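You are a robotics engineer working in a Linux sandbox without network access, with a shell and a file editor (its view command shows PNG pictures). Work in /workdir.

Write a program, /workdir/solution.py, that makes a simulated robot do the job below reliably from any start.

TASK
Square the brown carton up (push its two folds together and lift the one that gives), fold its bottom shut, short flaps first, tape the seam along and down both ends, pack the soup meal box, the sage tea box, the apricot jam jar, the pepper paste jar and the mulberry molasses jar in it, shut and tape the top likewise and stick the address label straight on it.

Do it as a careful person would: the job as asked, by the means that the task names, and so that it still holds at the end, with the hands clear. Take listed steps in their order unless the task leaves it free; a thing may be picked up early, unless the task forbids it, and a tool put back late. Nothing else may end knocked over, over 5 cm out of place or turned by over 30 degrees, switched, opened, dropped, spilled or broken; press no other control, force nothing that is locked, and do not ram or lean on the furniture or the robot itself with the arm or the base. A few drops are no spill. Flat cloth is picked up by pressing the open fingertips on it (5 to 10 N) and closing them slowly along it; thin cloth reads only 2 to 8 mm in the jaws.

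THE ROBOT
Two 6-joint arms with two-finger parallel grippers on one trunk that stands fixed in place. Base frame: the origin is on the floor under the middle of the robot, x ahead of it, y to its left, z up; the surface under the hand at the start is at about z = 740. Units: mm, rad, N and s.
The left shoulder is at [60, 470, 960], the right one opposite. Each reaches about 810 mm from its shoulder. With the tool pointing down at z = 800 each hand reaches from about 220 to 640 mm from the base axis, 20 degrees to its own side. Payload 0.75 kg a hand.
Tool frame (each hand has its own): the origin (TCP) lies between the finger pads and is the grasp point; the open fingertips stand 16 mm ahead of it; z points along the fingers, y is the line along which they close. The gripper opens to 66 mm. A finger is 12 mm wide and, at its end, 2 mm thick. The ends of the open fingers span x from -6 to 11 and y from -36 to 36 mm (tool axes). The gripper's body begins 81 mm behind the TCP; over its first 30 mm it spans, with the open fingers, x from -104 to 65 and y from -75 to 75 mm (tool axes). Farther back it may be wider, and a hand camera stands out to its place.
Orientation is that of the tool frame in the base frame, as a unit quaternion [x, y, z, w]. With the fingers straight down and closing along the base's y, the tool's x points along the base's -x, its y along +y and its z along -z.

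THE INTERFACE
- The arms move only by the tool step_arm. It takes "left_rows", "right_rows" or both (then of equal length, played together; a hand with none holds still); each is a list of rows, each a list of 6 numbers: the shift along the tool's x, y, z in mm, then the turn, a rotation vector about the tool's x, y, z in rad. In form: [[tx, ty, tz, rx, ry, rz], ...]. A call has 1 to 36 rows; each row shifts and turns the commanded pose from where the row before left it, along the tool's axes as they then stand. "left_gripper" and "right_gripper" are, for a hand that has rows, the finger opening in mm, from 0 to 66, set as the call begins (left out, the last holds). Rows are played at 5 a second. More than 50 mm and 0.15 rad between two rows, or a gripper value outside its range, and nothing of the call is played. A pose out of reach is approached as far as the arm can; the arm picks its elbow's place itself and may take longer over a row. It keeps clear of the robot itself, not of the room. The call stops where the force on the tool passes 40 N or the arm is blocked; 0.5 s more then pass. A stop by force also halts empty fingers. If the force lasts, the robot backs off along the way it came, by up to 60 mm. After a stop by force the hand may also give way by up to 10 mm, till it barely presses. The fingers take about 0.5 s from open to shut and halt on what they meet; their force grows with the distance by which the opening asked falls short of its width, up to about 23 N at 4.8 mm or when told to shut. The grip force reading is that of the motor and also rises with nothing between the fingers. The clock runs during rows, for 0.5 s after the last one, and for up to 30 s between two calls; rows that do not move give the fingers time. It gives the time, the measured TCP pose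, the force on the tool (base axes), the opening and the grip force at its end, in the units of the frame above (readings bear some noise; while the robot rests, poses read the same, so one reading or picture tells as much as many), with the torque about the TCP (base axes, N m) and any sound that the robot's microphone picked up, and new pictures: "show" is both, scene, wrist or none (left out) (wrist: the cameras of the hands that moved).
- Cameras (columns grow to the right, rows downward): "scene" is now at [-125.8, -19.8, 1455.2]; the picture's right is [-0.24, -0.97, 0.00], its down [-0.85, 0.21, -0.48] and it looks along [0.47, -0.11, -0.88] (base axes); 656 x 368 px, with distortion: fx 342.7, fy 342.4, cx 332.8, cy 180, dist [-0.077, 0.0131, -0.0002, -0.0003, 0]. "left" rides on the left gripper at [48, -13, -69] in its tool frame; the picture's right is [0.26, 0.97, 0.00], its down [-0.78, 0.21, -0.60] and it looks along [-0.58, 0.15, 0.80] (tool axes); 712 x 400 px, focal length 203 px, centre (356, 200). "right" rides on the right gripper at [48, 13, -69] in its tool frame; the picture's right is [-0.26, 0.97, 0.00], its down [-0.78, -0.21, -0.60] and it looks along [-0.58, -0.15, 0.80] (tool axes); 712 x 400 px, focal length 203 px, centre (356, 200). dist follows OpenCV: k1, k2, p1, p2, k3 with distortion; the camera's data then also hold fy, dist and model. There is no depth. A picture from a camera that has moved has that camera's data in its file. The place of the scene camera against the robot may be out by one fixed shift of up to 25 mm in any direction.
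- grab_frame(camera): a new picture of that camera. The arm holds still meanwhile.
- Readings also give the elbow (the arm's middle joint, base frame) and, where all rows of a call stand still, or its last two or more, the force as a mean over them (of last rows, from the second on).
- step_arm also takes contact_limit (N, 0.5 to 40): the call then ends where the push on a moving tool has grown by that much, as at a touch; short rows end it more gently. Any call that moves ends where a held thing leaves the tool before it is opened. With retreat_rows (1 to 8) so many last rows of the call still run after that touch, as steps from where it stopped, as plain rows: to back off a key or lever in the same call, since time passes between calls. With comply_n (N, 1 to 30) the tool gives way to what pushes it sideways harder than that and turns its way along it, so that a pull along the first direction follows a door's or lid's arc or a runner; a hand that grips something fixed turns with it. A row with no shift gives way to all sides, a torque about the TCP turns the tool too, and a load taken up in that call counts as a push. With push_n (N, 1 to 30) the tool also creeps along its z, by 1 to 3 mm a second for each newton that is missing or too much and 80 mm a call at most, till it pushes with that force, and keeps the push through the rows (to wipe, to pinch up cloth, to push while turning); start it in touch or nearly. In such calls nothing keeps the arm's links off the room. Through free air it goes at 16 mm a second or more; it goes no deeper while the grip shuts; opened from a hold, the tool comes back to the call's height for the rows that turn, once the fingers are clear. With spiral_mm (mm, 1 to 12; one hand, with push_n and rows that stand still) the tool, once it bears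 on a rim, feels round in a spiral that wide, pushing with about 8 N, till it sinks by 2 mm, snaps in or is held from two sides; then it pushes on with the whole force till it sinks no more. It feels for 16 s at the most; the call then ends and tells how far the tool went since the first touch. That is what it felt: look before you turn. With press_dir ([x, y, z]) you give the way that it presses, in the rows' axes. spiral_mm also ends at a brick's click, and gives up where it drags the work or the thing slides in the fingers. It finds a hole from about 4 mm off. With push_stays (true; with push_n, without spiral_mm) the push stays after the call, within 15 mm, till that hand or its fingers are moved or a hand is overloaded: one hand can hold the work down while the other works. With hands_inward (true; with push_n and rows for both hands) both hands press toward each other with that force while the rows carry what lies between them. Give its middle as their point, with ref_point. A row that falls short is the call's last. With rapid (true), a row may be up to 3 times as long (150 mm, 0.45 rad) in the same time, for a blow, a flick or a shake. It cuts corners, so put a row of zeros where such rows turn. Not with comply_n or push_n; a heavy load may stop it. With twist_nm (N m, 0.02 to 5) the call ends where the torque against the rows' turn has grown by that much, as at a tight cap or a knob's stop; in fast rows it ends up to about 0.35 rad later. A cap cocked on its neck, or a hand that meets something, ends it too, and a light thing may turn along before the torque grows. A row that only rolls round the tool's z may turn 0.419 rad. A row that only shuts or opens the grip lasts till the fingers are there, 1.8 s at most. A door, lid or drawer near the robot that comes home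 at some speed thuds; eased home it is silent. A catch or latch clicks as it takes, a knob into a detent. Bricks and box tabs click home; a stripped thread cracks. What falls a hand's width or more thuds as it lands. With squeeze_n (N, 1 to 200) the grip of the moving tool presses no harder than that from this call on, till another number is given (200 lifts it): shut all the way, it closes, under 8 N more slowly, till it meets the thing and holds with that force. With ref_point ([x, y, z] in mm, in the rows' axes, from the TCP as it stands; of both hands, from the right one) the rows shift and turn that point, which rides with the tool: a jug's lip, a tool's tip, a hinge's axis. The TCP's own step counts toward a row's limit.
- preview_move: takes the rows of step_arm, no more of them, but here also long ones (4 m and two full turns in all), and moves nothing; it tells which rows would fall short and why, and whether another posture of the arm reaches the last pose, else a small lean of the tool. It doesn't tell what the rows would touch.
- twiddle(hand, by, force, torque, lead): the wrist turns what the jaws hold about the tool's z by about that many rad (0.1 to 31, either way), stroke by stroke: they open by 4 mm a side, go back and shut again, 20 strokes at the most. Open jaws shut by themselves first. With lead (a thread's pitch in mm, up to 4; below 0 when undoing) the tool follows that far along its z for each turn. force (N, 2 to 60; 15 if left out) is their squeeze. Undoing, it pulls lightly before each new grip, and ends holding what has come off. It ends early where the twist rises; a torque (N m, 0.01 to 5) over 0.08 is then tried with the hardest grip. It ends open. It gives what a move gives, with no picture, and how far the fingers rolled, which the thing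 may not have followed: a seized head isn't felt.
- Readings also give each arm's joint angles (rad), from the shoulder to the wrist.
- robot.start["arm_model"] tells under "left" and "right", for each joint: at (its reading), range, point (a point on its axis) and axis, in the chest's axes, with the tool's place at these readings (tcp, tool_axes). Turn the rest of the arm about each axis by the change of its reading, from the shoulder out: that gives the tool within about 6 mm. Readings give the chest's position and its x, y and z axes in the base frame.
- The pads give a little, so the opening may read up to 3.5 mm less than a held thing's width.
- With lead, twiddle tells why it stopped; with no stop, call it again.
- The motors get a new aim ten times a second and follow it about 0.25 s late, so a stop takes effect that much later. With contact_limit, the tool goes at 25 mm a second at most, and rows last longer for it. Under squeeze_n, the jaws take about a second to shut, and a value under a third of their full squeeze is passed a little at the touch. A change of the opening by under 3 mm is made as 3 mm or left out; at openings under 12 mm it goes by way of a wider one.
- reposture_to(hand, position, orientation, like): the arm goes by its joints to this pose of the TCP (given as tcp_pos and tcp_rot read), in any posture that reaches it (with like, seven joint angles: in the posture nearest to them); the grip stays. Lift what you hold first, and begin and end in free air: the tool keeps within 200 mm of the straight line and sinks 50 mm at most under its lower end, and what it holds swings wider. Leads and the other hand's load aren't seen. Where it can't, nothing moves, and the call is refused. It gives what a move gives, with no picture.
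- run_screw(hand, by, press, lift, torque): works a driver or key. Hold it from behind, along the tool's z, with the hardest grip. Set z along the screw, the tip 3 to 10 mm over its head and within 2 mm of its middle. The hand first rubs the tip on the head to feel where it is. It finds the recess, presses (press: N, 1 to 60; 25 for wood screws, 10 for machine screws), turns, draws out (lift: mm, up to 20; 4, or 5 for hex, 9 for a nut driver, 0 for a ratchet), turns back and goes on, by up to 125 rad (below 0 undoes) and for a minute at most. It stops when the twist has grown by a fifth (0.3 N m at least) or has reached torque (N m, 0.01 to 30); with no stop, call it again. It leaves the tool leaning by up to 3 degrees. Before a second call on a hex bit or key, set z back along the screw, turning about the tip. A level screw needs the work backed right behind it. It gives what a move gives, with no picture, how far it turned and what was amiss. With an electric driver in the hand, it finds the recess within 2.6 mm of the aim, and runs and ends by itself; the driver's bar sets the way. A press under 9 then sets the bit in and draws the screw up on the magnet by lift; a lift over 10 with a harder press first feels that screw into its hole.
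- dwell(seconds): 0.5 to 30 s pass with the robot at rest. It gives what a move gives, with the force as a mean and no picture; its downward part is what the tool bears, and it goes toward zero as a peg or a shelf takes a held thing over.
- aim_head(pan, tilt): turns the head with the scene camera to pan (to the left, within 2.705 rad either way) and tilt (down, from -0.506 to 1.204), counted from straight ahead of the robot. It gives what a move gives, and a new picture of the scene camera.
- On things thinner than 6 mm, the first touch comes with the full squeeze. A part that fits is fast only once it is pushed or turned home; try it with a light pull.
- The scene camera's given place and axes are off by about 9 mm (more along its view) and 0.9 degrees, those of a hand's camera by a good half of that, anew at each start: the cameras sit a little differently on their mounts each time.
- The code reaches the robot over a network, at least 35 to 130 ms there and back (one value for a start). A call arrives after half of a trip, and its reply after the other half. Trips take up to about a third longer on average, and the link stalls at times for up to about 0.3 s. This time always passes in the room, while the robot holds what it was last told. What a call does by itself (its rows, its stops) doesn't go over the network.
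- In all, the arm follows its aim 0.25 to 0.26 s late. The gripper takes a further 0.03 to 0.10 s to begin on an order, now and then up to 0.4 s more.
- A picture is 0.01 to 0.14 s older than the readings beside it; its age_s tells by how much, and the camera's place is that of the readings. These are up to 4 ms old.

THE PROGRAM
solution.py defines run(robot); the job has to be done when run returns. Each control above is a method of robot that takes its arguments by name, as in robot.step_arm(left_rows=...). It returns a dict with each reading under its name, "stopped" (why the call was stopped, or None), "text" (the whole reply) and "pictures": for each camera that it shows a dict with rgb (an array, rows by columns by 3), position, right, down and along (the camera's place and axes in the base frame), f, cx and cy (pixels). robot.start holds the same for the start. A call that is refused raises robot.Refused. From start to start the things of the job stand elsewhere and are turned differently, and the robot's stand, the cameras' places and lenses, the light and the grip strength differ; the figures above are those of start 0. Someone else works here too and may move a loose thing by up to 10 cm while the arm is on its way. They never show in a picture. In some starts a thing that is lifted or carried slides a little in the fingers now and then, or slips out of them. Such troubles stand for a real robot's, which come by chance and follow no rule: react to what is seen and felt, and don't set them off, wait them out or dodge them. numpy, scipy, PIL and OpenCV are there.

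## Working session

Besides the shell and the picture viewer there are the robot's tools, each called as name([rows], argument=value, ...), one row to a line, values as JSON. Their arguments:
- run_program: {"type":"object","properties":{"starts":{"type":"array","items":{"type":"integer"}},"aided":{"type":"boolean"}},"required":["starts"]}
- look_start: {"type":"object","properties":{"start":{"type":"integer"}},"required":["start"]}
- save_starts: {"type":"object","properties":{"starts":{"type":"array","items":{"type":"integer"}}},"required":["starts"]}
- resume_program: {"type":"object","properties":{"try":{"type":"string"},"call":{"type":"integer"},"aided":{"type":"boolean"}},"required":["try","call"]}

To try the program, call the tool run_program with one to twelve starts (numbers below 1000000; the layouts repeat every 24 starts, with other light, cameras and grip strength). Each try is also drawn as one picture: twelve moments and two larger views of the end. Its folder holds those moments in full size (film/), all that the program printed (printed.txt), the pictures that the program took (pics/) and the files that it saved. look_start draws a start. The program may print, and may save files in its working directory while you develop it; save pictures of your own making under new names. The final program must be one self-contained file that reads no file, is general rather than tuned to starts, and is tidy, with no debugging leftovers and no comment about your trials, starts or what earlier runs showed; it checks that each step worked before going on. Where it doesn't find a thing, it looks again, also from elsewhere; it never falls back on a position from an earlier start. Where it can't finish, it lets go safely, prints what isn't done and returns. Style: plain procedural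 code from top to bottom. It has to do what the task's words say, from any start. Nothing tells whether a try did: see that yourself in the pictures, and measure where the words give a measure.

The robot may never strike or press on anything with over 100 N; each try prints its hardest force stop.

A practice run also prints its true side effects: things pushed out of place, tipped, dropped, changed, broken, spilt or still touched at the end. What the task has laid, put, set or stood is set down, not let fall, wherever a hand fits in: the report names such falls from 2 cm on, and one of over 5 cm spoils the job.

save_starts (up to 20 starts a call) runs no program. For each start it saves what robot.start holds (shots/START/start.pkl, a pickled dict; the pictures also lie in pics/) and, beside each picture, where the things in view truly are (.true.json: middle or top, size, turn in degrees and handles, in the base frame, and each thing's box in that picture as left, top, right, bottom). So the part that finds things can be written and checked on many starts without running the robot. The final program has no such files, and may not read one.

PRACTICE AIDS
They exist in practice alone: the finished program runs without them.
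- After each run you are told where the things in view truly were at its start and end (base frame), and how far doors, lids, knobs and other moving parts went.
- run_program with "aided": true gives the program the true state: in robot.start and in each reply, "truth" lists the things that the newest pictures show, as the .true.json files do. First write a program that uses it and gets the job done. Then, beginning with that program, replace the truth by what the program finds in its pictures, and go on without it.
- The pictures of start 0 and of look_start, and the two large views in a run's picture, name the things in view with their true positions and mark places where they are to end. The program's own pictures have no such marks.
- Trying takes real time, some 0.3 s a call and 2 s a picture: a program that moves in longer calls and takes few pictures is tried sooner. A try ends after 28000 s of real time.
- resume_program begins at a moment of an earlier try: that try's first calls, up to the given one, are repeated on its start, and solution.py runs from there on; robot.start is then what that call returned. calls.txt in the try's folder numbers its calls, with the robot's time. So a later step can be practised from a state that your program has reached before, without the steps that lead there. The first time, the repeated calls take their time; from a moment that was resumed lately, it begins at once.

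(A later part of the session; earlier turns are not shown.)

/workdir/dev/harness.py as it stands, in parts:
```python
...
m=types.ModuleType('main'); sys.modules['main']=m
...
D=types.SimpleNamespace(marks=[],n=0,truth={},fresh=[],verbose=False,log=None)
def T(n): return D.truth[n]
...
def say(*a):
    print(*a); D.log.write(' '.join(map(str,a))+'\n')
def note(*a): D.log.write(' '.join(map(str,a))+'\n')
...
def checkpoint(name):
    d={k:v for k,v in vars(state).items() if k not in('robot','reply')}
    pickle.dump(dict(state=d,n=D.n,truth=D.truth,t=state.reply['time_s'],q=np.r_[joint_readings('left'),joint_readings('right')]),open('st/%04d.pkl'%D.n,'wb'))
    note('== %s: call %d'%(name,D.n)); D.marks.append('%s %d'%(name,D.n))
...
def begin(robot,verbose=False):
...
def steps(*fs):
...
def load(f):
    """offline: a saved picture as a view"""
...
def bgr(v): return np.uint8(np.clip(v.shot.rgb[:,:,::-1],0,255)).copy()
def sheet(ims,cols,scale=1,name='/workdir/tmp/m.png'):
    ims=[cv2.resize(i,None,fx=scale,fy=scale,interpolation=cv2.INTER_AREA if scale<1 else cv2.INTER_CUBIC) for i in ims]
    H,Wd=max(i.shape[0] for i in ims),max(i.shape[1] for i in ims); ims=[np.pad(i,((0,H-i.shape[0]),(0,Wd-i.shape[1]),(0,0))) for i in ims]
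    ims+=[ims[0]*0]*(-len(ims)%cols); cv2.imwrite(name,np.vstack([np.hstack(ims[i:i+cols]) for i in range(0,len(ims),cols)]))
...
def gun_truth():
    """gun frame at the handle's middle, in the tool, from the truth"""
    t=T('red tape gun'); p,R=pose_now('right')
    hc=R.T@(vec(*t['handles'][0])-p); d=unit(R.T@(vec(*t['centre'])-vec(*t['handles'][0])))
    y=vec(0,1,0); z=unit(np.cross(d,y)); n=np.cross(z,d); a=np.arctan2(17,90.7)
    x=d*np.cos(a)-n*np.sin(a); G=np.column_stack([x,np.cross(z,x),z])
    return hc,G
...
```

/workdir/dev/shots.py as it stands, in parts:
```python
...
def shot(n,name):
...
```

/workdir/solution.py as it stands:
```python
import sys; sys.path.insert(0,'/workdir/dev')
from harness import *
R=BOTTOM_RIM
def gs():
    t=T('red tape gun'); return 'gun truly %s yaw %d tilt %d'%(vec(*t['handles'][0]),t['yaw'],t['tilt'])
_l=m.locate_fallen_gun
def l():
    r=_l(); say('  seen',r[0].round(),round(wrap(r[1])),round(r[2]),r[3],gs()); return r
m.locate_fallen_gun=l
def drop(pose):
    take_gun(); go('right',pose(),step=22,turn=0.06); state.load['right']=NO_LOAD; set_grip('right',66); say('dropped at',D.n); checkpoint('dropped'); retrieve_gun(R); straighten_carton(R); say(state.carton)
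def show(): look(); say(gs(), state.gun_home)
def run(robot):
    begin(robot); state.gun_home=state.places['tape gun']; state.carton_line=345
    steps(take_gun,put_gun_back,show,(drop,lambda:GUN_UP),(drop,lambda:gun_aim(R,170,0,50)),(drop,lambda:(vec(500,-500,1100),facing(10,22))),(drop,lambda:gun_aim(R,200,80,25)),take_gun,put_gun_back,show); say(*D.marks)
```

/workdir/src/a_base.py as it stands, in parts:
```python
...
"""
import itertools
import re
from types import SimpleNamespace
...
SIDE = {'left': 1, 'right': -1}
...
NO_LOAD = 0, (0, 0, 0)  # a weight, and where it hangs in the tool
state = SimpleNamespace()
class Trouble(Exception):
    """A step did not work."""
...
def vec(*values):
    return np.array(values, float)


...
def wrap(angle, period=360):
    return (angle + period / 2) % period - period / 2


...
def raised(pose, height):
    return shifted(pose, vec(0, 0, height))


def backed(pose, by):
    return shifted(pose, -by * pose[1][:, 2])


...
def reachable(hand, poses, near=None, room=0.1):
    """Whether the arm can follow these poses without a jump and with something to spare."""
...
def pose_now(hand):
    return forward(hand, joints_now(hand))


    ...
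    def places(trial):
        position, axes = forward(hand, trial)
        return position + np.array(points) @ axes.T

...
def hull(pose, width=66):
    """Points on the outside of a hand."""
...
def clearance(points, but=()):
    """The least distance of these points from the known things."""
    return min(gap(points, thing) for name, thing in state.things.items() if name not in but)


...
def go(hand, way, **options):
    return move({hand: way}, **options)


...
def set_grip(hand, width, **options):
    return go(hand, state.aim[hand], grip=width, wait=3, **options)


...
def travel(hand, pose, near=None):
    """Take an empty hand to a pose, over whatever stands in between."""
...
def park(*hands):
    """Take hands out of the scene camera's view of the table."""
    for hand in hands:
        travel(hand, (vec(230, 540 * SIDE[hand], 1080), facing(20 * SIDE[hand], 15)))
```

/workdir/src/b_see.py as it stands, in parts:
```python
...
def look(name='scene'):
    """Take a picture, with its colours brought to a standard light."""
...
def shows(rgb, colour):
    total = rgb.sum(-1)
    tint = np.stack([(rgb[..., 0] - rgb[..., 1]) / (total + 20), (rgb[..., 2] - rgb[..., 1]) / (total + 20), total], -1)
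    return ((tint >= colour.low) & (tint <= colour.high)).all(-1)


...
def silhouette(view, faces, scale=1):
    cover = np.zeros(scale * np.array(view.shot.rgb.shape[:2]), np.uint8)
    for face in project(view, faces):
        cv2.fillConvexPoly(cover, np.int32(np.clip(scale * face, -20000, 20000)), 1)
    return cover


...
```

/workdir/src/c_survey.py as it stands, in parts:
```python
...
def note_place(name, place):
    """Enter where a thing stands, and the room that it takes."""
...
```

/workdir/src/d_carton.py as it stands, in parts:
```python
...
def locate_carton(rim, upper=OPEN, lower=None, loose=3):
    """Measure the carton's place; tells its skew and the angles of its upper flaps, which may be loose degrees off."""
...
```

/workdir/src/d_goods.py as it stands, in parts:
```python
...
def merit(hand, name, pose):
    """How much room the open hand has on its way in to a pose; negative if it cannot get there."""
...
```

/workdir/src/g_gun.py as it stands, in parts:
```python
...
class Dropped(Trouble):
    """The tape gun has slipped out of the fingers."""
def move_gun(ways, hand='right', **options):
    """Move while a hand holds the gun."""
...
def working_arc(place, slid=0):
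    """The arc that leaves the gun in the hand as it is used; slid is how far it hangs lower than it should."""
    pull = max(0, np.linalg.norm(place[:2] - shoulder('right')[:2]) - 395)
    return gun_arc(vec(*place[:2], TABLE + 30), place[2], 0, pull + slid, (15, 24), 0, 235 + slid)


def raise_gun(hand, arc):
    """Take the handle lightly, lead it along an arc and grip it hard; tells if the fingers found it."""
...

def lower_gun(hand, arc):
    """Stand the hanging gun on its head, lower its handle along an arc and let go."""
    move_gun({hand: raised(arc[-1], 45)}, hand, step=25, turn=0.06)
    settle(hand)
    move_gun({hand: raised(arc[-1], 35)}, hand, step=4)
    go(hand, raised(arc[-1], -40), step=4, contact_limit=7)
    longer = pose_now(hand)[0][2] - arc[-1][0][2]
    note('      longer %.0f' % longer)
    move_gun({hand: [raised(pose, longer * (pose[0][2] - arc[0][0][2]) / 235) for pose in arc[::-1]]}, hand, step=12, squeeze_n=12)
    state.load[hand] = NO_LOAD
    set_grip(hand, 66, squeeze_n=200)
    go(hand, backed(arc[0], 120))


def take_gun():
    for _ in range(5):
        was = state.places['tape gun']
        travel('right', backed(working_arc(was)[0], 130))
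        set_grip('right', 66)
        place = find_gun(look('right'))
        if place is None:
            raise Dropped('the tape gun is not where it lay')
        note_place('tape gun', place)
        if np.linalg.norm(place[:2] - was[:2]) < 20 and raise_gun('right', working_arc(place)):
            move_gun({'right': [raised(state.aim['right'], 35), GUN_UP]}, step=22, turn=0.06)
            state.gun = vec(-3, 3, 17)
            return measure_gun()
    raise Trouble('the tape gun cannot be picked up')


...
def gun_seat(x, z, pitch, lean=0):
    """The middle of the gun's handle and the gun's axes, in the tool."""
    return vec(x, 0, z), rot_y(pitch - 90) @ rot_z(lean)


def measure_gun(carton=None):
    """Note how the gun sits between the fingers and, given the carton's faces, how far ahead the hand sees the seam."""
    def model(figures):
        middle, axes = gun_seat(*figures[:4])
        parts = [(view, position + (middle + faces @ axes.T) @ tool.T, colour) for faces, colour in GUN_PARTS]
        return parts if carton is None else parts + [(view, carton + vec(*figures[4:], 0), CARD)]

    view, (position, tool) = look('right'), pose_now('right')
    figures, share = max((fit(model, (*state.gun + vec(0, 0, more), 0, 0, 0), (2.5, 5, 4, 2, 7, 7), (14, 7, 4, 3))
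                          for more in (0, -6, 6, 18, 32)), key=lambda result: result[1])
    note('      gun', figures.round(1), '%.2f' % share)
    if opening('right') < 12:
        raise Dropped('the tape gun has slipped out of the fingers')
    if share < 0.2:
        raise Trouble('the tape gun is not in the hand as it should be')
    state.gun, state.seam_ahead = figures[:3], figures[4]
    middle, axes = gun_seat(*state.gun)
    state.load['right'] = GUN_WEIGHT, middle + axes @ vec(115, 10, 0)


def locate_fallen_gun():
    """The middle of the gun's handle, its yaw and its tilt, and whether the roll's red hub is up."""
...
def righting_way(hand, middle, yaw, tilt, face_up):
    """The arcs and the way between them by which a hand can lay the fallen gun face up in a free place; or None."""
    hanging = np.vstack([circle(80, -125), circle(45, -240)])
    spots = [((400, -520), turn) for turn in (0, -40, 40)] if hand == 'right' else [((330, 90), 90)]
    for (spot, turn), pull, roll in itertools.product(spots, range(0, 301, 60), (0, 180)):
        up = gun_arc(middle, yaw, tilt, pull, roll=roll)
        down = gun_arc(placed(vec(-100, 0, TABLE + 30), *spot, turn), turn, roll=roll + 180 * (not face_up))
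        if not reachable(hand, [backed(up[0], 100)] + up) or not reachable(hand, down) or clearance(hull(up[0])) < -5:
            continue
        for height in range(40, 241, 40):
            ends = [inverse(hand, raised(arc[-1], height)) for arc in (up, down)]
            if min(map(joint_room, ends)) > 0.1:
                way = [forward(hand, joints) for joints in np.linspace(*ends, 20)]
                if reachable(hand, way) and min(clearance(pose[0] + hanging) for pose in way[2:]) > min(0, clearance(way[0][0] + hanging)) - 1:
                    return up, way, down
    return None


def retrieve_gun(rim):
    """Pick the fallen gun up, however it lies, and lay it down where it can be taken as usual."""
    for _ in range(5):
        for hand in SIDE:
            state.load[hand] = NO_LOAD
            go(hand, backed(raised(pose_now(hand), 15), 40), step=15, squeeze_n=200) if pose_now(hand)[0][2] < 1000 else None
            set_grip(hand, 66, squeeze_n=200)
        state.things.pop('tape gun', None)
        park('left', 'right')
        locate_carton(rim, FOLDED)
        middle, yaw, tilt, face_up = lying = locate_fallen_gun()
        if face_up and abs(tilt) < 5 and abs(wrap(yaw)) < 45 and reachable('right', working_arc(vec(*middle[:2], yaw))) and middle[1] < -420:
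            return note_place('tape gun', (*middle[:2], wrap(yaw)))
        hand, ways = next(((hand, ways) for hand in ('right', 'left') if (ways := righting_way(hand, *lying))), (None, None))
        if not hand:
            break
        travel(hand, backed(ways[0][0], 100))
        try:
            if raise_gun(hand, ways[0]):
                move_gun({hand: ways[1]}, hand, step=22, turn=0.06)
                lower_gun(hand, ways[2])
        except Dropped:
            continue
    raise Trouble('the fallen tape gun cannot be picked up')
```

View /workdir/tmp/m.png

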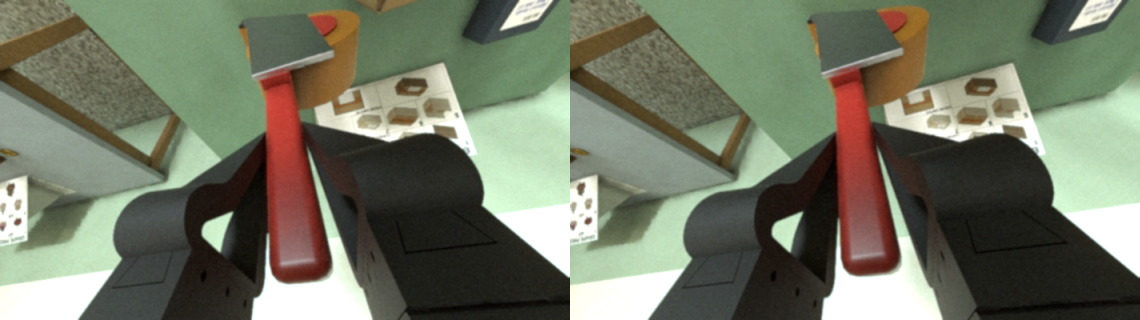

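```bash
cd /workdir; cat src/b_see.py; cat tmp/g5.py
```

```text
# ---------------------------------------------------------------- cameras

TABLE_COLOUR = vec(120, 145, 110)
EDGE_LOSS = 0.5  # pixels by which a thing's colour ends inside its shaded edge


def camera(shot):
    """A picture with its camera's true place, by the calibration in force."""
    if shot.name == 'scene':
        errors = state.errors['scene']
        position, axes, zoom = shot.position + errors[:3], matrix_of(errors[3:6]) @ shot.axes, 1 + errors[6]
    else:
        errors = state.errors[shot.name]
        read, true = forward(shot.name, shot.joints), forward(shot.name, shot.joints + errors[:6])
        position = true[0] + true[1] @ (read[1].T @ (shot.position - read[0]) + errors[6:9])
        axes, zoom = true[1] @ matrix_of(errors[9:]) @ read[1].T @ shot.axes, 1
    return SimpleNamespace(shot=shot, position=position, axes=axes, focal=shot.focal * zoom)


def look(name='scene'):
    """Take a picture, with its colours brought to a standard light."""
    if name != 'scene':
        call('dwell', seconds=0.5)
    data = call('grab_frame', camera=name)['pictures'][name]
    view = camera(SimpleNamespace(
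        name=name, rgb=cv2.GaussianBlur(np.float32(data['rgb']), (0, 0), 0.7),
        joints=None if name == 'scene' else joint_readings(name),
        position=vec(*data['position']), axes=np.column_stack([data['right'], data['down'], data['along']]),
        focal=vec(data['f'], data.get('fy', data['f'])), centre=vec(data['cx'], data['cy']),
        lens=data.get('dist', (0, 0))[:2]))
    if name not in state.gains:
        state.gains[name] = np.float32(TABLE_COLOUR / table_colour(view))
    view.shot.rgb *= state.gains[name]
    restore_red(view.shot.rgb)
    return view


def restore_red(rgb):
    """Strong light burns the red out of pale things: give it back to what is much brighter than the table round it."""
    table, total = np.float32(shows(rgb, GREEN)), rgb.sum(-1)
    weight, light = (cv2.GaussianBlur(layer, (0, 0), 30) for layer in (table * total ** 2, table * total ** 3))
    glare = np.clip((total * (weight + 1) / (light + 400) - 1.17) / 0.08, 0, 1)
    rgb[..., 0] += glare * np.maximum(rgb[..., 1] - rgb[..., 0], 0)


def table_colour(view):
    spots = np.stack(np.meshgrid(range(300, 620, 8), range(-650, 330, 8), [TABLE]), -1)[:, :, 0]
    rgb = colours(view, project(view, spots)).reshape(-1, 3)
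    rgb = rgb[rgb[:, 1] > 0.55 * np.percentile(rgb[:, 1], 90)]
    green = rgb[:, 1] / (rgb[:, 0] + 1)
    return np.median(rgb[green > np.percentile(green, 90) - 0.1], axis=0)


def bulge(view, flat):
    square = np.minimum((flat ** 2).sum(-1, keepdims=True), 3)
    return 1 + square * (view.shot.lens[0] + square * view.shot.lens[1])


def project(view, points):
    local = (points - view.position) @ view.axes
    flat = local[..., :2] / np.maximum(local[..., 2:], 5)
    return flat * bulge(view, flat) * view.focal + view.shot.centre


def on_level(view, pixels, height):
    """Where the rays through these pixels meet a level plane."""
    flat = seen = (pixels - view.shot.centre) / view.focal
    for _ in range(8):
        flat = seen / bulge(view, flat)
    rays = flat @ view.axes[:, :2].T + view.axes[:, 2]
    return view.position + rays * (height - view.position[2]) / np.minimum(rays[..., 2:], -1e-3)


def colours(view, pixels):
    """The colours at a two-dimensional array of pixels; black outside the picture."""
    return cv2.remap(view.shot.rgb, np.float32(pixels - 0.5), None, cv2.INTER_LINEAR)


def looking(hand, eye, target, up):
    """The pose that has a hand's camera at eye and shows the target beyond the fingertips."""
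    s = SIDE[hand]
    along = unit(vec(-0.38, 0.10 * s, 0.92))
    right = unit(np.cross(vec(-0.78, 0.21 * s, -0.60), along))
    ahead = unit(target - eye)
    across = unit(np.cross(up, ahead))
    axes = np.column_stack([across, np.cross(ahead, across), ahead]) @ np.vstack([right, np.cross(along, right), along])
    return eye - axes @ vec(48, -13 * s, -69), axes


# ---------------------------------------------------------------- finding things

def paint(red=(-1, 1), blue=(-1, 1), bright=(0, 9999), contrast=(1, 1, 1)):
    """A class of colours, and the blend of channels in which it stands out from the table."""
    return SimpleNamespace(low=vec(red[0], blue[0], bright[0]), high=vec(red[1], blue[1], bright[1]),
                           contrast=vec(*contrast))


CARD = paint((0.015, 0.10), (-0.175, -0.06), (130, 700), (1, -0.83, 0))
GOLD = paint((0, 0.10), (-0.4, -0.18), contrast=(1, 0, -1.1))
RED = paint((0.21, 1), contrast=(1, -0.83, 0))
TAPE = paint((0.09, 0.2), (-0.4, -0.12), contrast=(1, -0.83, 0))
CREAM = paint((-0.03, 0.025), (-0.125, -0.055), (280, 9999), (1, -0.83, 0))
SAGE = paint((-0.12, -0.02), (-0.4, -0.125), contrast=(0, 0.76, -1))
WHITE = paint((-0.045, 0.02), (-0.075, 0.05), (470, 9999))
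PAPER = paint((-0.05, 0.03), (-0.06, 0.05), (430, 9999))
BLACK = paint((-0.05, 0.04), (-0.05, 0.08), (0, 330))
GREEN = paint((-0.1, -0.045), (-0.125, -0.05), (200, 700))


def shows(rgb, colour):
    total = rgb.sum(-1)
    tint = np.stack([(rgb[..., 0] - rgb[..., 1]) / (total + 20), (rgb[..., 2] - rgb[..., 1]) / (total + 20), total], -1)
    return ((tint >= colour.low) & (tint <= colour.high)).all(-1)


def plan(view, height, middle=(450, -130), reach=(300, 680)):
    """The picture as a map of a level plane, 2 mm to a cell: the cells' places and their colours."""
    x, y = (np.arange(m - r, m + r + 1, 2) for m, r in zip(middle, reach))
    places = np.stack(np.meshgrid(x, y, [height], indexing='ij'), -1)[:, :, 0]
    return places, colours(view, project(view, places))


def best_place(places, worth, size, yaws):
    """Where an oblong covers the most worth and has the least around it: (x, y, yaw) and the score."""
    radius = int(np.hypot(*size) / 4) + 6
    cells = 2.0 * np.stack(np.mgrid[-radius:radius + 1, -radius:radius + 1], -1)
    best = None, -np.inf
    for yaw in yaws:
        outside = (np.abs(cells @ rot_z(yaw)[:2, :2]) - vec(*size) / 2).max(-1)
        core, rim = outside < 0, (outside > 2) & (outside < 10)
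        kernel = np.float32(core / core.sum() - 0.5 * rim / rim.sum())
        score = cv2.filter2D(np.float32(worth), -1, kernel, borderType=cv2.BORDER_CONSTANT)
        cell = np.unravel_index(score.argmax(), score.shape)
        if score[cell] > best[1]:
            best = vec(*places[cell][:2], yaw), score[cell]
    return best


def oblong(x, y, z):
    """A level face from the spans of x and y."""
    return np.array([(x[0], y[0], z), (x[1], y[0], z), (x[1], y[1], z), (x[0], y[1], z)], float)


def prism(base, height):
    """The faces of an upright solid over a convex ring of points."""
    up, ring = vec(0, 0, height), np.vstack([base, base[:1]])
    sides = [(a, b, b + up, a + up) for a, b in itertools.pairwise(ring)]
    return np.array(sides + [ring[[0, k, k + 1, k + 2]] + up for k in range(1, len(base) - 1, 2)])


def circle(radius, z):
    return np.array([(radius * cos(a), radius * sin(a), z) for a in range(0, 360, 20)])


def placed(faces, x, y, yaw=0):
    return faces @ rot_z(yaw).T + vec(x, y, 0)


def silhouette(view, faces, scale=1):
    cover = np.zeros(scale * np.array(view.shot.rgb.shape[:2]), np.uint8)
    for face in project(view, faces):
        cv2.fillConvexPoly(cover, np.int32(np.clip(scale * face, -20000, 20000)), 1)
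    return cover


def outline(view, faces):
    """Points on the outline that these faces have in a picture, as blends of their corners."""
    corners, cover = faces.reshape(-1, 3), silhouette(view, faces, 4)
    blends, ways = [], []
    for a in range(len(corners)):
        b = a + 1 if a % 4 < 3 else a - 3
        count = max(1, int(np.linalg.norm(corners[b] - corners[a]) / 8))
        for part in (np.arange(count) + 0.5) / count:
            blends.append(np.bincount([a, b], [1 - part, part], len(corners)))
            ways.append(corners[b] - corners[a])
    blends = np.array(blends)
    points = blends @ corners
    pixels = project(view, points)
    normals = unit(project(view, points + 0.01 * np.array(ways)) - pixels + 1e-9)[:, ::-1] * vec(1, -1)
    sides = np.float32(4 * (pixels[:, None] + 0.6 * np.stack([normals, -normals], 1)))
    covered = np.int8(cv2.remap(cover, sides, None, cv2.INTER_NEAREST))
    outward = covered[:, 1] - covered[:, 0]
    keep = (outward != 0) & ((points - view.position) @ view.axes[:, 2] > 30)
    return blends[keep], pixels[keep], (normals * outward[:, None])[keep]


def find_edges(view, faces, colour, reach):
    """Look across an outline for where the thing's colour ends; what the robot hides is left out."""
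    blends, pixels, outward = outline(view, faces)
    if not len(pixels):
        return SimpleNamespace(blends=blends, pixels=pixels, outward=outward, in_sight=0)
    steps = np.arange(-reach - 3, reach + 4)
    grid = pixels[:, None] + outward[:, None] * steps[:, None]
    rgb = np.mean([colours(view, grid + k * outward[:, None, ::-1] * vec(1, -1)) for k in (-1, 0, 1)], 0)
    level, inside, hidden = rgb @ colour.contrast, shows(rgb, colour), shows(rgb, BLACK) & (colour is not PAPER)
    drop = level[:, 2:-4] - level[:, 4:-2]
    within, beyond = inside[:, :-6] | inside[:, 1:-5], ~(inside | hidden)[:, 6:]
    score = drop * within * beyond * (1 - 0.3 * np.abs(steps[3:-3]) / reach)
    rows, best = np.arange(len(pixels)), np.clip(score.argmax(1), 1, 2 * reach - 1)
    before, peak, after = (drop[rows, best + k] for k in (-1, 0, 1))
    offset = best - reach + np.clip(0.5 * (before - after) / np.minimum(before - 2 * peak + after, -1e-3), -1, 1)
    found = score[rows, best] > 4
    return SimpleNamespace(blends=blends[found], pixels=(pixels + outward * (offset[:, None] + EDGE_LOSS))[found],
                           outward=outward[found], in_sight=(found | ~hidden.any(1)).sum())


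def fit(model, guess, spread, reaches):
    """Adjust a model's figures till its outlines lie on the pictures' edges.

    model(figures) gives a list of (view, faces, colour); spread tells how far each figure may be from
    its guess. The result is the figures and the share of the outlines in sight that lies on an edge.
    """
    figures, spread = vec(*guess), vec(*spread)
    for reach in reaches:
        edges = [find_edges(*part, reach) for part in model(figures)]

        def misses(trial):
            return np.concatenate([((project(view, edge.blends @ faces.reshape(-1, 3)) - edge.pixels) * edge.outward).sum(1)
                                   for (view, faces, _), edge in zip(model(trial), edges)])

        for _ in range(2):
            miss = misses(figures)
            slopes = np.array([misses(figures + 1e-3 * step) - miss for step in np.diag(spread)]) * 1e3
            weighted = slopes / (1 + (4 * miss / reach) ** 2) / max(1, 0.2 * reach) ** 2
            figures = figures - spread * np.linalg.solve(weighted @ slopes.T + np.eye(len(spread)),
                                                         weighted @ miss + (figures - guess) / spread)
    return figures, (np.abs(misses(figures)) < 0.6 * reach).sum() / max(12, sum(edge.in_sight for edge in edges))
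import sys,glob,pickle,re
for r in sorted(sum((glob.glob('/workdir/runs/%s_*'%a) for a in sys.argv[1:]),[])):
    L=open(r+'/log.txt').read().split('\n'); out=[]; F=None
    for i,l in enumerate(L):
        if l.startswith('      gun ['):
            v=[float(x) for x in re.findall(r'-?[\d.]+',l)]
            if v[4]==0 and v[5]==0:
                out.append(' | p%.0f x%.0f z'%(v[2],v[0]))
                n=[int(x.split()[0][1:]) for x in L[i-3:i] if x.startswith('#')][-1]
                try: F=pickle.load(open(r+'/im/%03dr.pkl'%n,'rb'))['read']['right_finger_force']
                except Exception: pass
            out[-1]+=' %.0f'%v[1]
    print(r[-11:],F,''.join(out))
```

```bash
cd /workdir; cat > tmp/gm.py <<'E'
import sys; sys.path.insert(0,'/workdir/dev')
from harness import *
out=[]
for r in sorted(glob.glob('/workdir/runs/1[3-5]?_*')):
    try: L=open(r+'/log.txt').read().split('\n')
    except: continue
    prev=vec(-3,3,17)
    for i,l in enumerate(L):
        if l.startswith('      gun ['):
            v=[float(x) for x in re.findall(r'-?[\d.]+',l)]
            n=[int(x.split()[0][1:]) for x in L[i-3:i] if x.startswith('#')][-1]
            f=r+'/im/%03dr.png'%n
            if not os.path.exists(f) or len(v)!=7: continue
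            d=pickle.load(open(f[:-4]+'.pkl','rb'))
            if not any(t['name']=='red tape gun' for t in d['truth'] or []): continue
            state.reply=d['read']; state.errors=d['errors']; D.truth=d['known']; D.fresh=d['truth']
            h,G=gun_truth(); tp=np.degrees(np.arctan2(G[0,0],G[2,0]))
            if v[4]==0: prev=vec(-3,3,17)
            out.append((f,v,h,tp,prev,d['read']['right_gripper_width'])); prev=vec(*v[:3])
pickle.dump(out,open('/workdir/tmp/gm.pkl','wb'))
print(len(out))
tp=np.array([o[3] for o in out]); e=np.array([o[1][2]-o[3] for o in out])
print(np.percentile(tp,[0,1,5,50,95,99,100]),np.percentile(e,[0,1,5,50,95,99,100]))
for o in out:
    if abs(o[1][2]-o[3])>6 or abs(o[3]-15)>9: print(o[0][14:],o[1],o[2].round(),round(o[3]),o[5])
E
python3 tmp/gm.py
```

```text
257
[10.6 11.3 14.5 18.2 22.  27.4 41.5] [-3.9 -2.3 -1.8  0.   2.4  5.1 27.2]
145_start26/im/243r.png [0.7, 9.7, 29.2, 5.5, 11.6, -6.5, 0.56] [-8.  5. 19.] 30 22.6
145_start26/im/248r.png [2.8, 11.0, 41.1, 3.0, 13.5, -5.2, 0.3] [-3.  4. 20.] 42 22.7
145_start26/im/280r.png [4.6, -1.6, 28.1, -0.3, 0.0, 0.0, 0.45] [-2.  5.  2.] 27 21.8
145_start26/im/290r.png [6.2, -2.1, 27.7, -0.3, -1.4, -6.0, 0.53] [3. 6. 3.] 27 21.8
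145_start26/im/294r.png [7.7, -0.1, 26.2, 0.2, -5.5, -9.9, 0.72] [3. 6. 7.] 27 21.8
149_start269/im/556r.png [-8.5, 0.3, 20.2, -5.1, 6.9, -11.4, 0.26] [-6.  1.  7.] 14 22.8
149_start269/im/561r.png [-8.8, 2.1, 20.5, -4.7, -0.2, -12.4, 0.26] [-6.  1.  6.] 14 22.8
156_start49/im/327r.png [-3.7, 3.9, 44.3, 0.6, 0.0, 0.0, 0.55] [-9.  3.  6.] 17 21.7
```

```bash
cd /workdir; cat > tmp/gm2.py <<'E'
import sys; sys.path.insert(0,'/workdir/dev')
from harness import *
out=pickle.load(open('/workdir/tmp/gm.pkl','rb')); ims=[]
for o in out:
    if not(abs(o[1][2]-o[3])>6 or abs(o[3]-15)>13): continue
    view=load(o[0]); position,tool=pose_now('right')
    def model(figures):
        middle, axes = gun_seat(*figures[:4])
        return [(view, position + (middle + faces @ axes.T) @ tool.T, colour) for faces, colour in GUN_PARTS]
    print(o[0][14:],round(o[3]),o[2].round())
    tape=shows(view.shot.rgb,TAPE)
    for more in (0,-6,6,18,32):
        f,s=fit(model,(*o[4]+vec(0,0,more),0,0,0),(2.5,5,4,2,7,7),(14,7,4,3))
        c=silhouette(view,model(f)[0][1])>0
        print('   ',more,f[:4],'%.2f'%s,(c&tape).sum(),c.sum())
    im=bgr(view); im[tape]=(255,255,0); ims.append(im)
sheet(ims,3,0.55)
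E
python3 tmp/gm2.py
```

```text
145_start26/im/243r.png 30 [-8.  5. 19.]
    0 [ 0.7  9.4 29.4  5.6] 0.72 5423 14320
    -6 [ 0.7  9.2 27.8  4.8] 0.47 5423 14671
    6 [ 0.6  9.5 29.5  5.7] 0.73 5423 14325
    18 [ 1.5  8.7 36.4  6. ] 0.52 4334 12073
    32 [-1.6  7.9 46.9  5.9] 0.51 2820 9445
145_start26/im/248r.png 42 [-3.  4. 20.]
    0 [ 2.1 12.  33.2  1.4] 0.26 4146 12593
    -6 [ 2.1 12.  32.3  1.1] 0.25 4136 12869
    6 [ 2.5 11.2 41.5  3.1] 0.32 4152 9870
    18 [ 1.9 11.2 43.1  3.7] 0.32 4152 9520
    32 [-0.6  3.2 66.6  4.4] 0.35 390 1798
149_start269/im/556r.png 14 [-6.  1.  7.]
    0 [-5.4  3.1 17.4 -4.8] 0.29 5492 15402
    -6 [ 1.1  2.2 12.9 -3.6] 0.27 5082 14168
    6 [-7.5  1.4 19.2 -4.8] 0.29 5819 16291
    18 [-5.   4.3 28.8 -4.5] 0.31 5406 15405
    32 [-5.4  3.7 41.  -2.4] 0.18 3693 12293
149_start269/im/561r.png 14 [-6.  1.  6.]
    0 [-8.8  2.5 20.4 -4.6] 0.34 5528 16402
    -6 [-4.6 -5.8 14.6 -3.1] 0.22 5042 15748
    6 [-12.4  -2.8  25.   -3.9] 0.30 5866 18027
    18 [-6.3  3.3 31.6 -3.5] 0.26 5016 15369
    32 [-7.4  3.6 44.8 -1.4] 0.20 3276 11882
156_start49/im/327r.png 17 [-9.  3.  6.]
    0 [-1.1  3.  15.5 -0.4] 0.47 5091 14727
    -6 [-1.2  3.1 15.6 -0.4] 0.47 5090 14712
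    6 [-1.3  1.6 18.6 -0.3] 0.40 4988 16010
    18 [-3.1  4.  30.7  0.4] 0.44 3609 15218
    32 [-3.7  3.9 44.3  0.6] 0.55 1678 11787
```

```bash
cd /workdir; python3 - <<'E'
p='src/g_gun.py'; s=open(p).read()
old=s[s.index("    view, (position, tool) = look('right'), pose_now('right')"):s.index("    note('      gun', figures")]
new='''    def merit(result):
        return result[1] * shows(view.shot.rgb[silhouette(view, model(result[0])[0][1]) > 0], TAPE).sum()

    view, (position, tool) = look('right'), pose_now('right')
    figures, share = max((fit(model, (*state.gun + vec(0, 0, more), 0, 0, 0), (2.5, 5, 4, 2, 7, 7), (14, 7, 4, 3))
                          for more in (0, -6, 6, 18)), key=merit)
'''
s=s.replace(old,new)
a=s.index('def lower_gun'); b=s.index('def take_gun')
s=s[:a]+'''def lower_gun(hand, arc):
    """Stand the hanging gun on its head, lower its handle along an arc and let go."""
    move_gun({hand: raised(arc[-1], 35)}, hand, step=25, turn=0.06)
    move_gun({hand: arc[::-1]}, hand, step=12)
    state.load[hand] = NO_LOAD
    set_grip(hand, 66)
    go(hand, backed(arc[0], 120))


'''+s[b:]
s=s.replace("turn, roll=roll + 180 * (not face_up))","turn, lean=(15, 35), roll=roll + 180 * (not face_up))")
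a=s.index('def retrieve_gun')
s=s[:a]+'''def lies_ready(middle, yaw, tilt, face_up):
    """Whether the gun lies so that it can be taken as usual."""
    return (face_up and abs(tilt) < 5 and abs(wrap(yaw)) < 45 and middle[1] < -420
            and reachable('right', working_arc(vec(*middle[:2], yaw))))


def retrieve_gun(rim):
    """Pick the fallen gun up, however it lies, and lay it down where it can be taken as usual."""
    state.things.pop('tape gun', None)
    for _ in range(6):
        for hand in SIDE:
            state.load[hand] = NO_LOAD
            go(hand, pose_now(hand), wait=3, grip=66, squeeze_n=200)
            if clearance(hull(pose_now(hand))) < 150:
                go(hand, backed(raised(pose_now(hand), 20), 50), step=15)
            park(hand)
        locate_carton(rim, FOLDED)
        lying = locate_fallen_gun()
        if lies_ready(*lying):
            return note_place('tape gun', (*lying[0][:2], wrap(lying[1])))
        hand = next((hand for hand in ('right', 'left') if righting_way(hand, *lying)), None)
        if not hand:
            break
        up, way, down = righting_way(hand, *lying)
        travel(hand, backed(up[0], 100))
        with contextlib.suppress(Trouble):
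            if raise_gun(hand, up):
                move_gun({hand: way}, hand, step=22, turn=0.06)
                lower_gun(hand, down)
    raise Trouble('the fallen tape gun cannot be picked up')
'''
open(p,'w').write(s)
p='src/a_base.py'; s=open(p).read(); s=s.replace("import itertools\n","import contextlib\nimport itertools\n"); open(p,'w').write(s)
E
cat > tmp/gm3.py <<'E'
import sys; sys.path.insert(0,'/workdir/dev')
from harness import *
m.note=lambda *a:None
out=pickle.load(open('/workdir/tmp/gm.pkl','rb')); E=[]
for o in out[::2]+out[-1:]:
    view=load(o[0]); state.gun=o[4]; state.load={}
    try: measure_gun()
    except Trouble as t: print(o[0],t); continue
    e=state.gun-vec(o[2][0]+6,o[2][2],o[3]); E.append(e)
    if abs(e[2])>5: print(o[0],e)
print(np.percentile(E,[0,5,50,95,100],axis=0))
E
time python3 tmp/gm3.py
```

```text
/workdir/runs/149_start269/im/561r.png [-8.9 -3.9  6. ]
[[-10.7 -11.6  -4.8]
 [ -8.6  -6.9  -1.8]
 [ -3.2  -1.5  -0.3]
 [  2.7   3.    1.7]
 [ 10.    6.    6. ]]
real	0m43.606s
user	0m43.047s
sys	0m0.635s
```

```bash
cd /workdir; cat > tmp/drop.py <<'E'
import sys; sys.path.insert(0,'/workdir/dev')
from harness import *
R=RIM
KS=KLIST
def gs():
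    t=T('red tape gun'); return 'gun truly %s yaw %d tilt %d'%(vec(*t['handles'][0]),t['yaw'],t['tilt'])
_l=m.locate_fallen_gun
def l():
    r=_l(); say('  seen',r[0].round(),round(wrap(r[1])),round(r[2]),r[3],gs(),'carton',state.carton.round()); return r
m.locate_fallen_gun=l
_lead=m.lead_gun; D.k=0
def lead(rim,hold,*stages,**k):
    D.k+=1; r=_lead(rim,hold,*stages,**k)
    if KS and D.k==KS[0]:
        KS.pop(0); D.k=0; say('release after',stages[-1],'call',D.n); set_grip('right',66); set_grip('right',0); checkpoint('dropped'); raise Dropped('test')
    return r
m.lead_gun=lead
_s=m.tape_seam
def ts(rim): D.k=0; _s(rim)
m.tape_seam=ts
def run(robot):
    begin(robot); state.gun_home=state.places['tape gun']; state.carton_line=max(345, state.table_front + 92)
    steps((tape,R)); say(*D.marks); look()
E
cat > mkdrop <<'E'
#!/bin/bash
sed "s/=RIM/=${2:-BOTTOM_RIM}/; s/KLIST/[$1]/" /workdir/tmp/drop.py > /workdir/solution.py
E
chmod +x mkdrop; ./mkdrop 9; grep -c . solution.py; ./lg 153_start49 fold_shut tape | grep "lead_gun\|line_up" | head -30 | cut -c1-100
```

```text
23
#227 lead_gun l[281 -156 937] F[-1 2 26] w40 r[351 -104 1145] F[-4 -5 -8] w22 lag [-1 -1 -1] [7 -12 
#228 lead_gun l[281 -156 937] F[0 2 26] w40 r[350 -66 1109] F[-6 -9 -10] w22 lag [-1 0 -1] [7 -12 58
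#231 lead_gun l[281 -157 937] F[1 6 21] w40 r[352 -91 1147] F[6 10 3] w22 heard: rip, rip lag [0 0 -
#232 lead_gun l[280 -158 938] F[-1 6 21] w40 r[377 -139 1215] F[-8 -5 -12] w22 lag [0 0 -2] [6 -14 5
#235 lead_gun l[280 -158 938] F[0 5 21] w40 r[352 -172 1162] F[6 4 4] w22 lag [-2 0 4] [6 -14 58]
#236 lead_gun l[280 -158 938] F[-1 5 22] w40 r[350 -169 1163] F[-4 -4 4] w22 heard: rip lag [-3 4 17
#237 lead_gun l[280 -158 937] F[0 1 23] w40 r[346 -372 1140] F[3 1 6] w23 heard: rip, rip, rip, rip,
#238 lead_gun l[280 -158 937] F[0 0 23] w40 r[347 -441 1124] F[1 1 6] w23 heard: rip lag [1 9 9] [4 
#240 lead_gun l[341 -158 938] F[-4 11 22] w40 r[348 -441 1122] F[-1 -2 6] w23 lag [1 5 7] [4 -11 60]
#241 lead_gun l[342 -158 937] F[-4 10 22] w40 r[348 -512 1095] F[-4 4 -7] w22 lag [0 0 2] [5 -10 58]
#242 lead_gun l[342 -158 937] F[-2 9 22] w40 r[355 -513 1065] F[0 -1 -1] w22 lag [-1 -1 -1] [5 -10 5
#245 lead_gun l[334 -165 938] F[0 8 18] w40 r[339 -498 1028] F[0 -9 0] w23 heard: rip, rip lag [-1 -
#246 lead_gun l[334 -165 937] F[1 -4 22] w40 r[339 -473 1052] F[-1 -6 -6] w23 lag [0 -11 -5] [6 -12 
#247 lead_gun l[334 -165 938] F[0 -3 22] w40 r[340 -456 1066] F[0 -8 -8] w23 lag [0 -12 -4] [6 -12 5
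#248 lead_gun l[334 -165 937] F[1 -4 22] w40 r[339 -443 1076] F[-2 -10 -5] w23 heard: snap lag [0 -1
#249 lead_gun l[334 -164 937] F[1 -8 23] w39 r[345 -467 1225] F[-5 0 -9] w23 lag [-1 0 -1] [-3 -17 5
#494 lead_gun l[275 -144 863] F[1 -3 21] w40 r[345 -90 1069] F[-4 -6 -8] w22 lag [-2 1 -2] [6 -19 55
#495 lead_gun l[275 -144 863] F[0 1 21] w40 r[346 -54 1035] F[-5 -8 -8] w22 lag [0 -1 0] [6 -19 55]
#498 lead_gun l[273 -144 863] F[0 5 15] w40 r[346 -78 1074] F[4 9 0] w22 heard: rip, snap, rip, rip 
#499 lead_gun l[273 -144 863] F[-1 4 14] w40 r[371 -126 1143] F[1 3 -7] w22 lag [0 0 0] [4 -20 55]
#502 lead_gun l[272 -145 863] F[0 3 14] w40 r[348 -159 1088] F[4 3 2] w22 heard: rip lag [-1 1 6] [3
#503 lead_gun l[272 -145 863] F[0 3 15] w40 r[347 -156 1090] F[-3 -3 6] w22 lag [1 7 19] [3 -21 55]
#504 lead_gun l[274 -145 863] F[1 -2 18] w40 r[344 -359 1067] F[2 1 8] w23 heard: rip, rip, rip, rip
#505 lead_gun l[274 -145 863] F[0 -2 17] w40 r[345 -427 1049] F[1 2 8] w23 heard: rip lag [4 10 10] 
#507 lead_gun l[338 -149 863] F[0 -4 18] w40 r[344 -427 1048] F[0 -1 5] w23 lag [3 7 8] [5 -20 57]
#508 lead_gun l[339 -148 862] F[0 -4 19] w40 r[347 -500 1019] F[-4 4 -5] w22 lag [1 1 1] [6 -20 56]
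#509 lead_gun l[339 -148 862] F[0 -3 19] w40 r[355 -500 990] F[-1 0 -1] w22 lag [2 1 -1] [6 -20 56]
#512 lead_gun l[328 -155 863] F[0 6 12] w40 r[338 -486 959] F[0 -9 0] w23 heard: rip, rip lag [3 -10
#513 lead_gun l[329 -155 863] F[1 4 11] w40 r[336 -460 982] F[4 -8 -6] w23 lag [0 -9 -3] [4 -20 53]
#514 lead_gun l[329 -155 863] F[0 4 11] w40 r[336 -444 995] F[-1 -6 -7] w23 heard: snap lag [0 -10 -
```

```bash
cd /workdir; ./mkdrop 7
```

```text
(no output)
```

resume_program(try="153_start49", call=207, aided=true)

```text
start 49: the program ran to its end; ended at 756 s after 205 calls; force stops 1, the hardest at 40 N; side effects: pc gun is still touched; picture: runs/157_start49/film.png
truly, at the start (base frame, mm): brown carton middle [395.0, -125.0, 742.0], turned -90.0 degrees; soup meal box middle [389.0, 46.0, 754.0], turned 100.0 degrees; brown carton inside top [350.0, -125.0, 818.0], turned -90.0 degrees; sage tea box middle [405.0, 160.0, 753.0], turned -90.0 degrees; apricot jam jar middle [375.0, 254.0, 770.0], turned 74.0 degrees; pepper paste jar middle [564.0, -27.0, 770.0], turned -94.0 degrees; mulberry molasses jar middle [284.0, 251.0, 770.0], turned -175.0 degrees; address label middle [520.0, 85.0, 815.0], turned -90.0 degrees; brown carton left bottom flap middle [310.0, -90.0, 748.0], turned to 0.0 degrees (shut 90.0, open 0.0); brown carton front bottom flap middle [306.0, -125.0, 742.0], turned to 0.0 degrees (shut 90.0, open 0.0); brown carton left wall middle [395.0, -90.0, 748.0], turned to 2.0 degrees (shut 90.0, open 0.0); label feeder middle [546.0, 85.0, 777.0], turned -90.0 degrees; brown carton back bottom flap middle [306.0, -275.0, 751.0], turned to 0.0 degrees (shut 90.0, open 0.0); brown carton back wall middle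 [395.0, -275.0, 751.0], turned to 178.0 degrees (shut 90.0, open 0.0); brown carton left top flap middle [480.0, -90.0, 748.0], turned to 0.0 degrees (shut 90.0, open 0.0); brown carton front top flap middle [484.0, -125.0, 742.0], turned to 0.0 degrees (shut 90.0, open 0.0)
truly, at the end (base frame, mm): brown carton middle [275.0, -194.0, 866.0], turned -91.0 degrees; soup meal box middle [523.0, 430.0, 754.0], turned 0.0 degrees; brown carton inside top [352.0, -195.0, 911.0], turned -91.0 degrees; sage tea box middle [404.0, 430.0, 753.0], turned 180.0 degrees; apricot jam jar middle [375.0, 254.0, 770.0], turned 74.0 degrees; pepper paste jar middle [583.0, 355.0, 770.0], turned 147.0 degrees; mulberry molasses jar middle [284.0, 251.0, 770.0], turned -175.0 degrees; address label middle [520.0, 85.0, 815.0], turned -90.0 degrees; red tape gun middle [403.0, -504.0, 773.0], turned 0.0 degrees; brown carton right top flap middle [350.0, -308.0, 782.0], turned to 0.0 degrees (shut 90.0, open 0.0); brown carton right bottom flap middle [352.0, -270.0, 913.0], turned to 90.1 degrees (shut 90.0, open 0.0); brown carton front top flap middle [275.0, -194.0, 778.0], turned to -0.9 degrees (shut 90.0, open 0.0); brown carton back top flap middle [428.0, -198.0, 778.0], turned to 1.4 degrees (shut 90.0, open 0.0); brown carton front bottom flap middle [314.0, -194.0, 917.0], turned to 90.4 degrees (shut 90.0, open 0.0); brown carton back bottom flap middle [391.0, -198.0, 917.0], turned to 90.4 degrees (shut 90.0, open 0.0); brown carton left bottom flap middle [353.0, -122.0, 913.0], turned to 90.1 degrees (shut 90.0, open 0.0)
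truly, parts that move: brown carton left bottom flap turns from 90 (shut) to 0 (open) degrees: 0 at the start, 0 to 90.1 on the way, 90.1 at the end; brown carton front bottom flap turns from 90 (shut) to 0 (open) degrees: 0 at the start, 0 to 90.4 on the way, 90.4 at the end; brown carton left wall turns from 90 (shut) to 0 (open) degrees: 2 at the start, 2 to 89.2 on the way, 89.1 at the end; brown carton back bottom flap turns from 90 (shut) to 0 (open) degrees: 0 at the start, 0 to 90.4 on the way, 90.4 at the end; brown carton back wall turns from 90 (shut) to 0 (open) degrees: 178 at the start, 90.8 to 178 on the way, 90.9 at the end; brown carton left top flap turns from 90 (shut) to 0 (open) degrees: 0 at the start, 0 to 0 on the way, -0 at the end; brown carton front top flap turns from 90 (shut) to 0 (open) degrees: 0 at the start, -1.5 to 0 on the way, -0.9 at the end; brown carton right wall turns from 90 (shut) to 0 (open) degrees: 88.3 at the start, 88.3 to 89.2 on the way, 89.1 at the end
release after (104, 15, 44, -7, 6, (1.5, -7)) call 239
  seen [ 585. -432.  783.] -10 45 False gun truly [ 605. -420.  761.] yaw -70 tilt 176 carton [ 350. -197.   -1.]
  seen [ 577. -531.  829.] -34 37 False gun truly [ 612. -421.  761.] yaw -69 tilt 176 carton [ 351. -197.   -1.]
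  seen [ 576. -531.  824.] -34 42 False gun truly [ 612. -421.  761.] yaw -69 tilt 176 carton [ 351. -197.   -1.]
  seen [ 574. -531.  825.] -33 42 False gun truly [ 612. -421.  761.] yaw -69 tilt 176 carton [ 350. -197.   -1.]
  seen [ 579. -532.  813.] -31 46 False gun truly [ 612. -421.  761.] yaw -69 tilt 176 carton [ 350. -197.   -1.]
  seen [ 587. -446.  758.] -56 0 False gun truly [ 587. -441.  761.] yaw -58 tilt 176 carton [ 351. -197.   -0.]
#410 lower_gun.move_gun r[ 321 -524  787] F[0 1 2] w22 STOP stopped in row 5 (right hand): the force on the tool passed its limit 
FAILED tape Trouble('the fallen tape gun cannot be picked up') [('tape', 141), ('retrieve_gun', 204)]
dropped 241 failed 410
```

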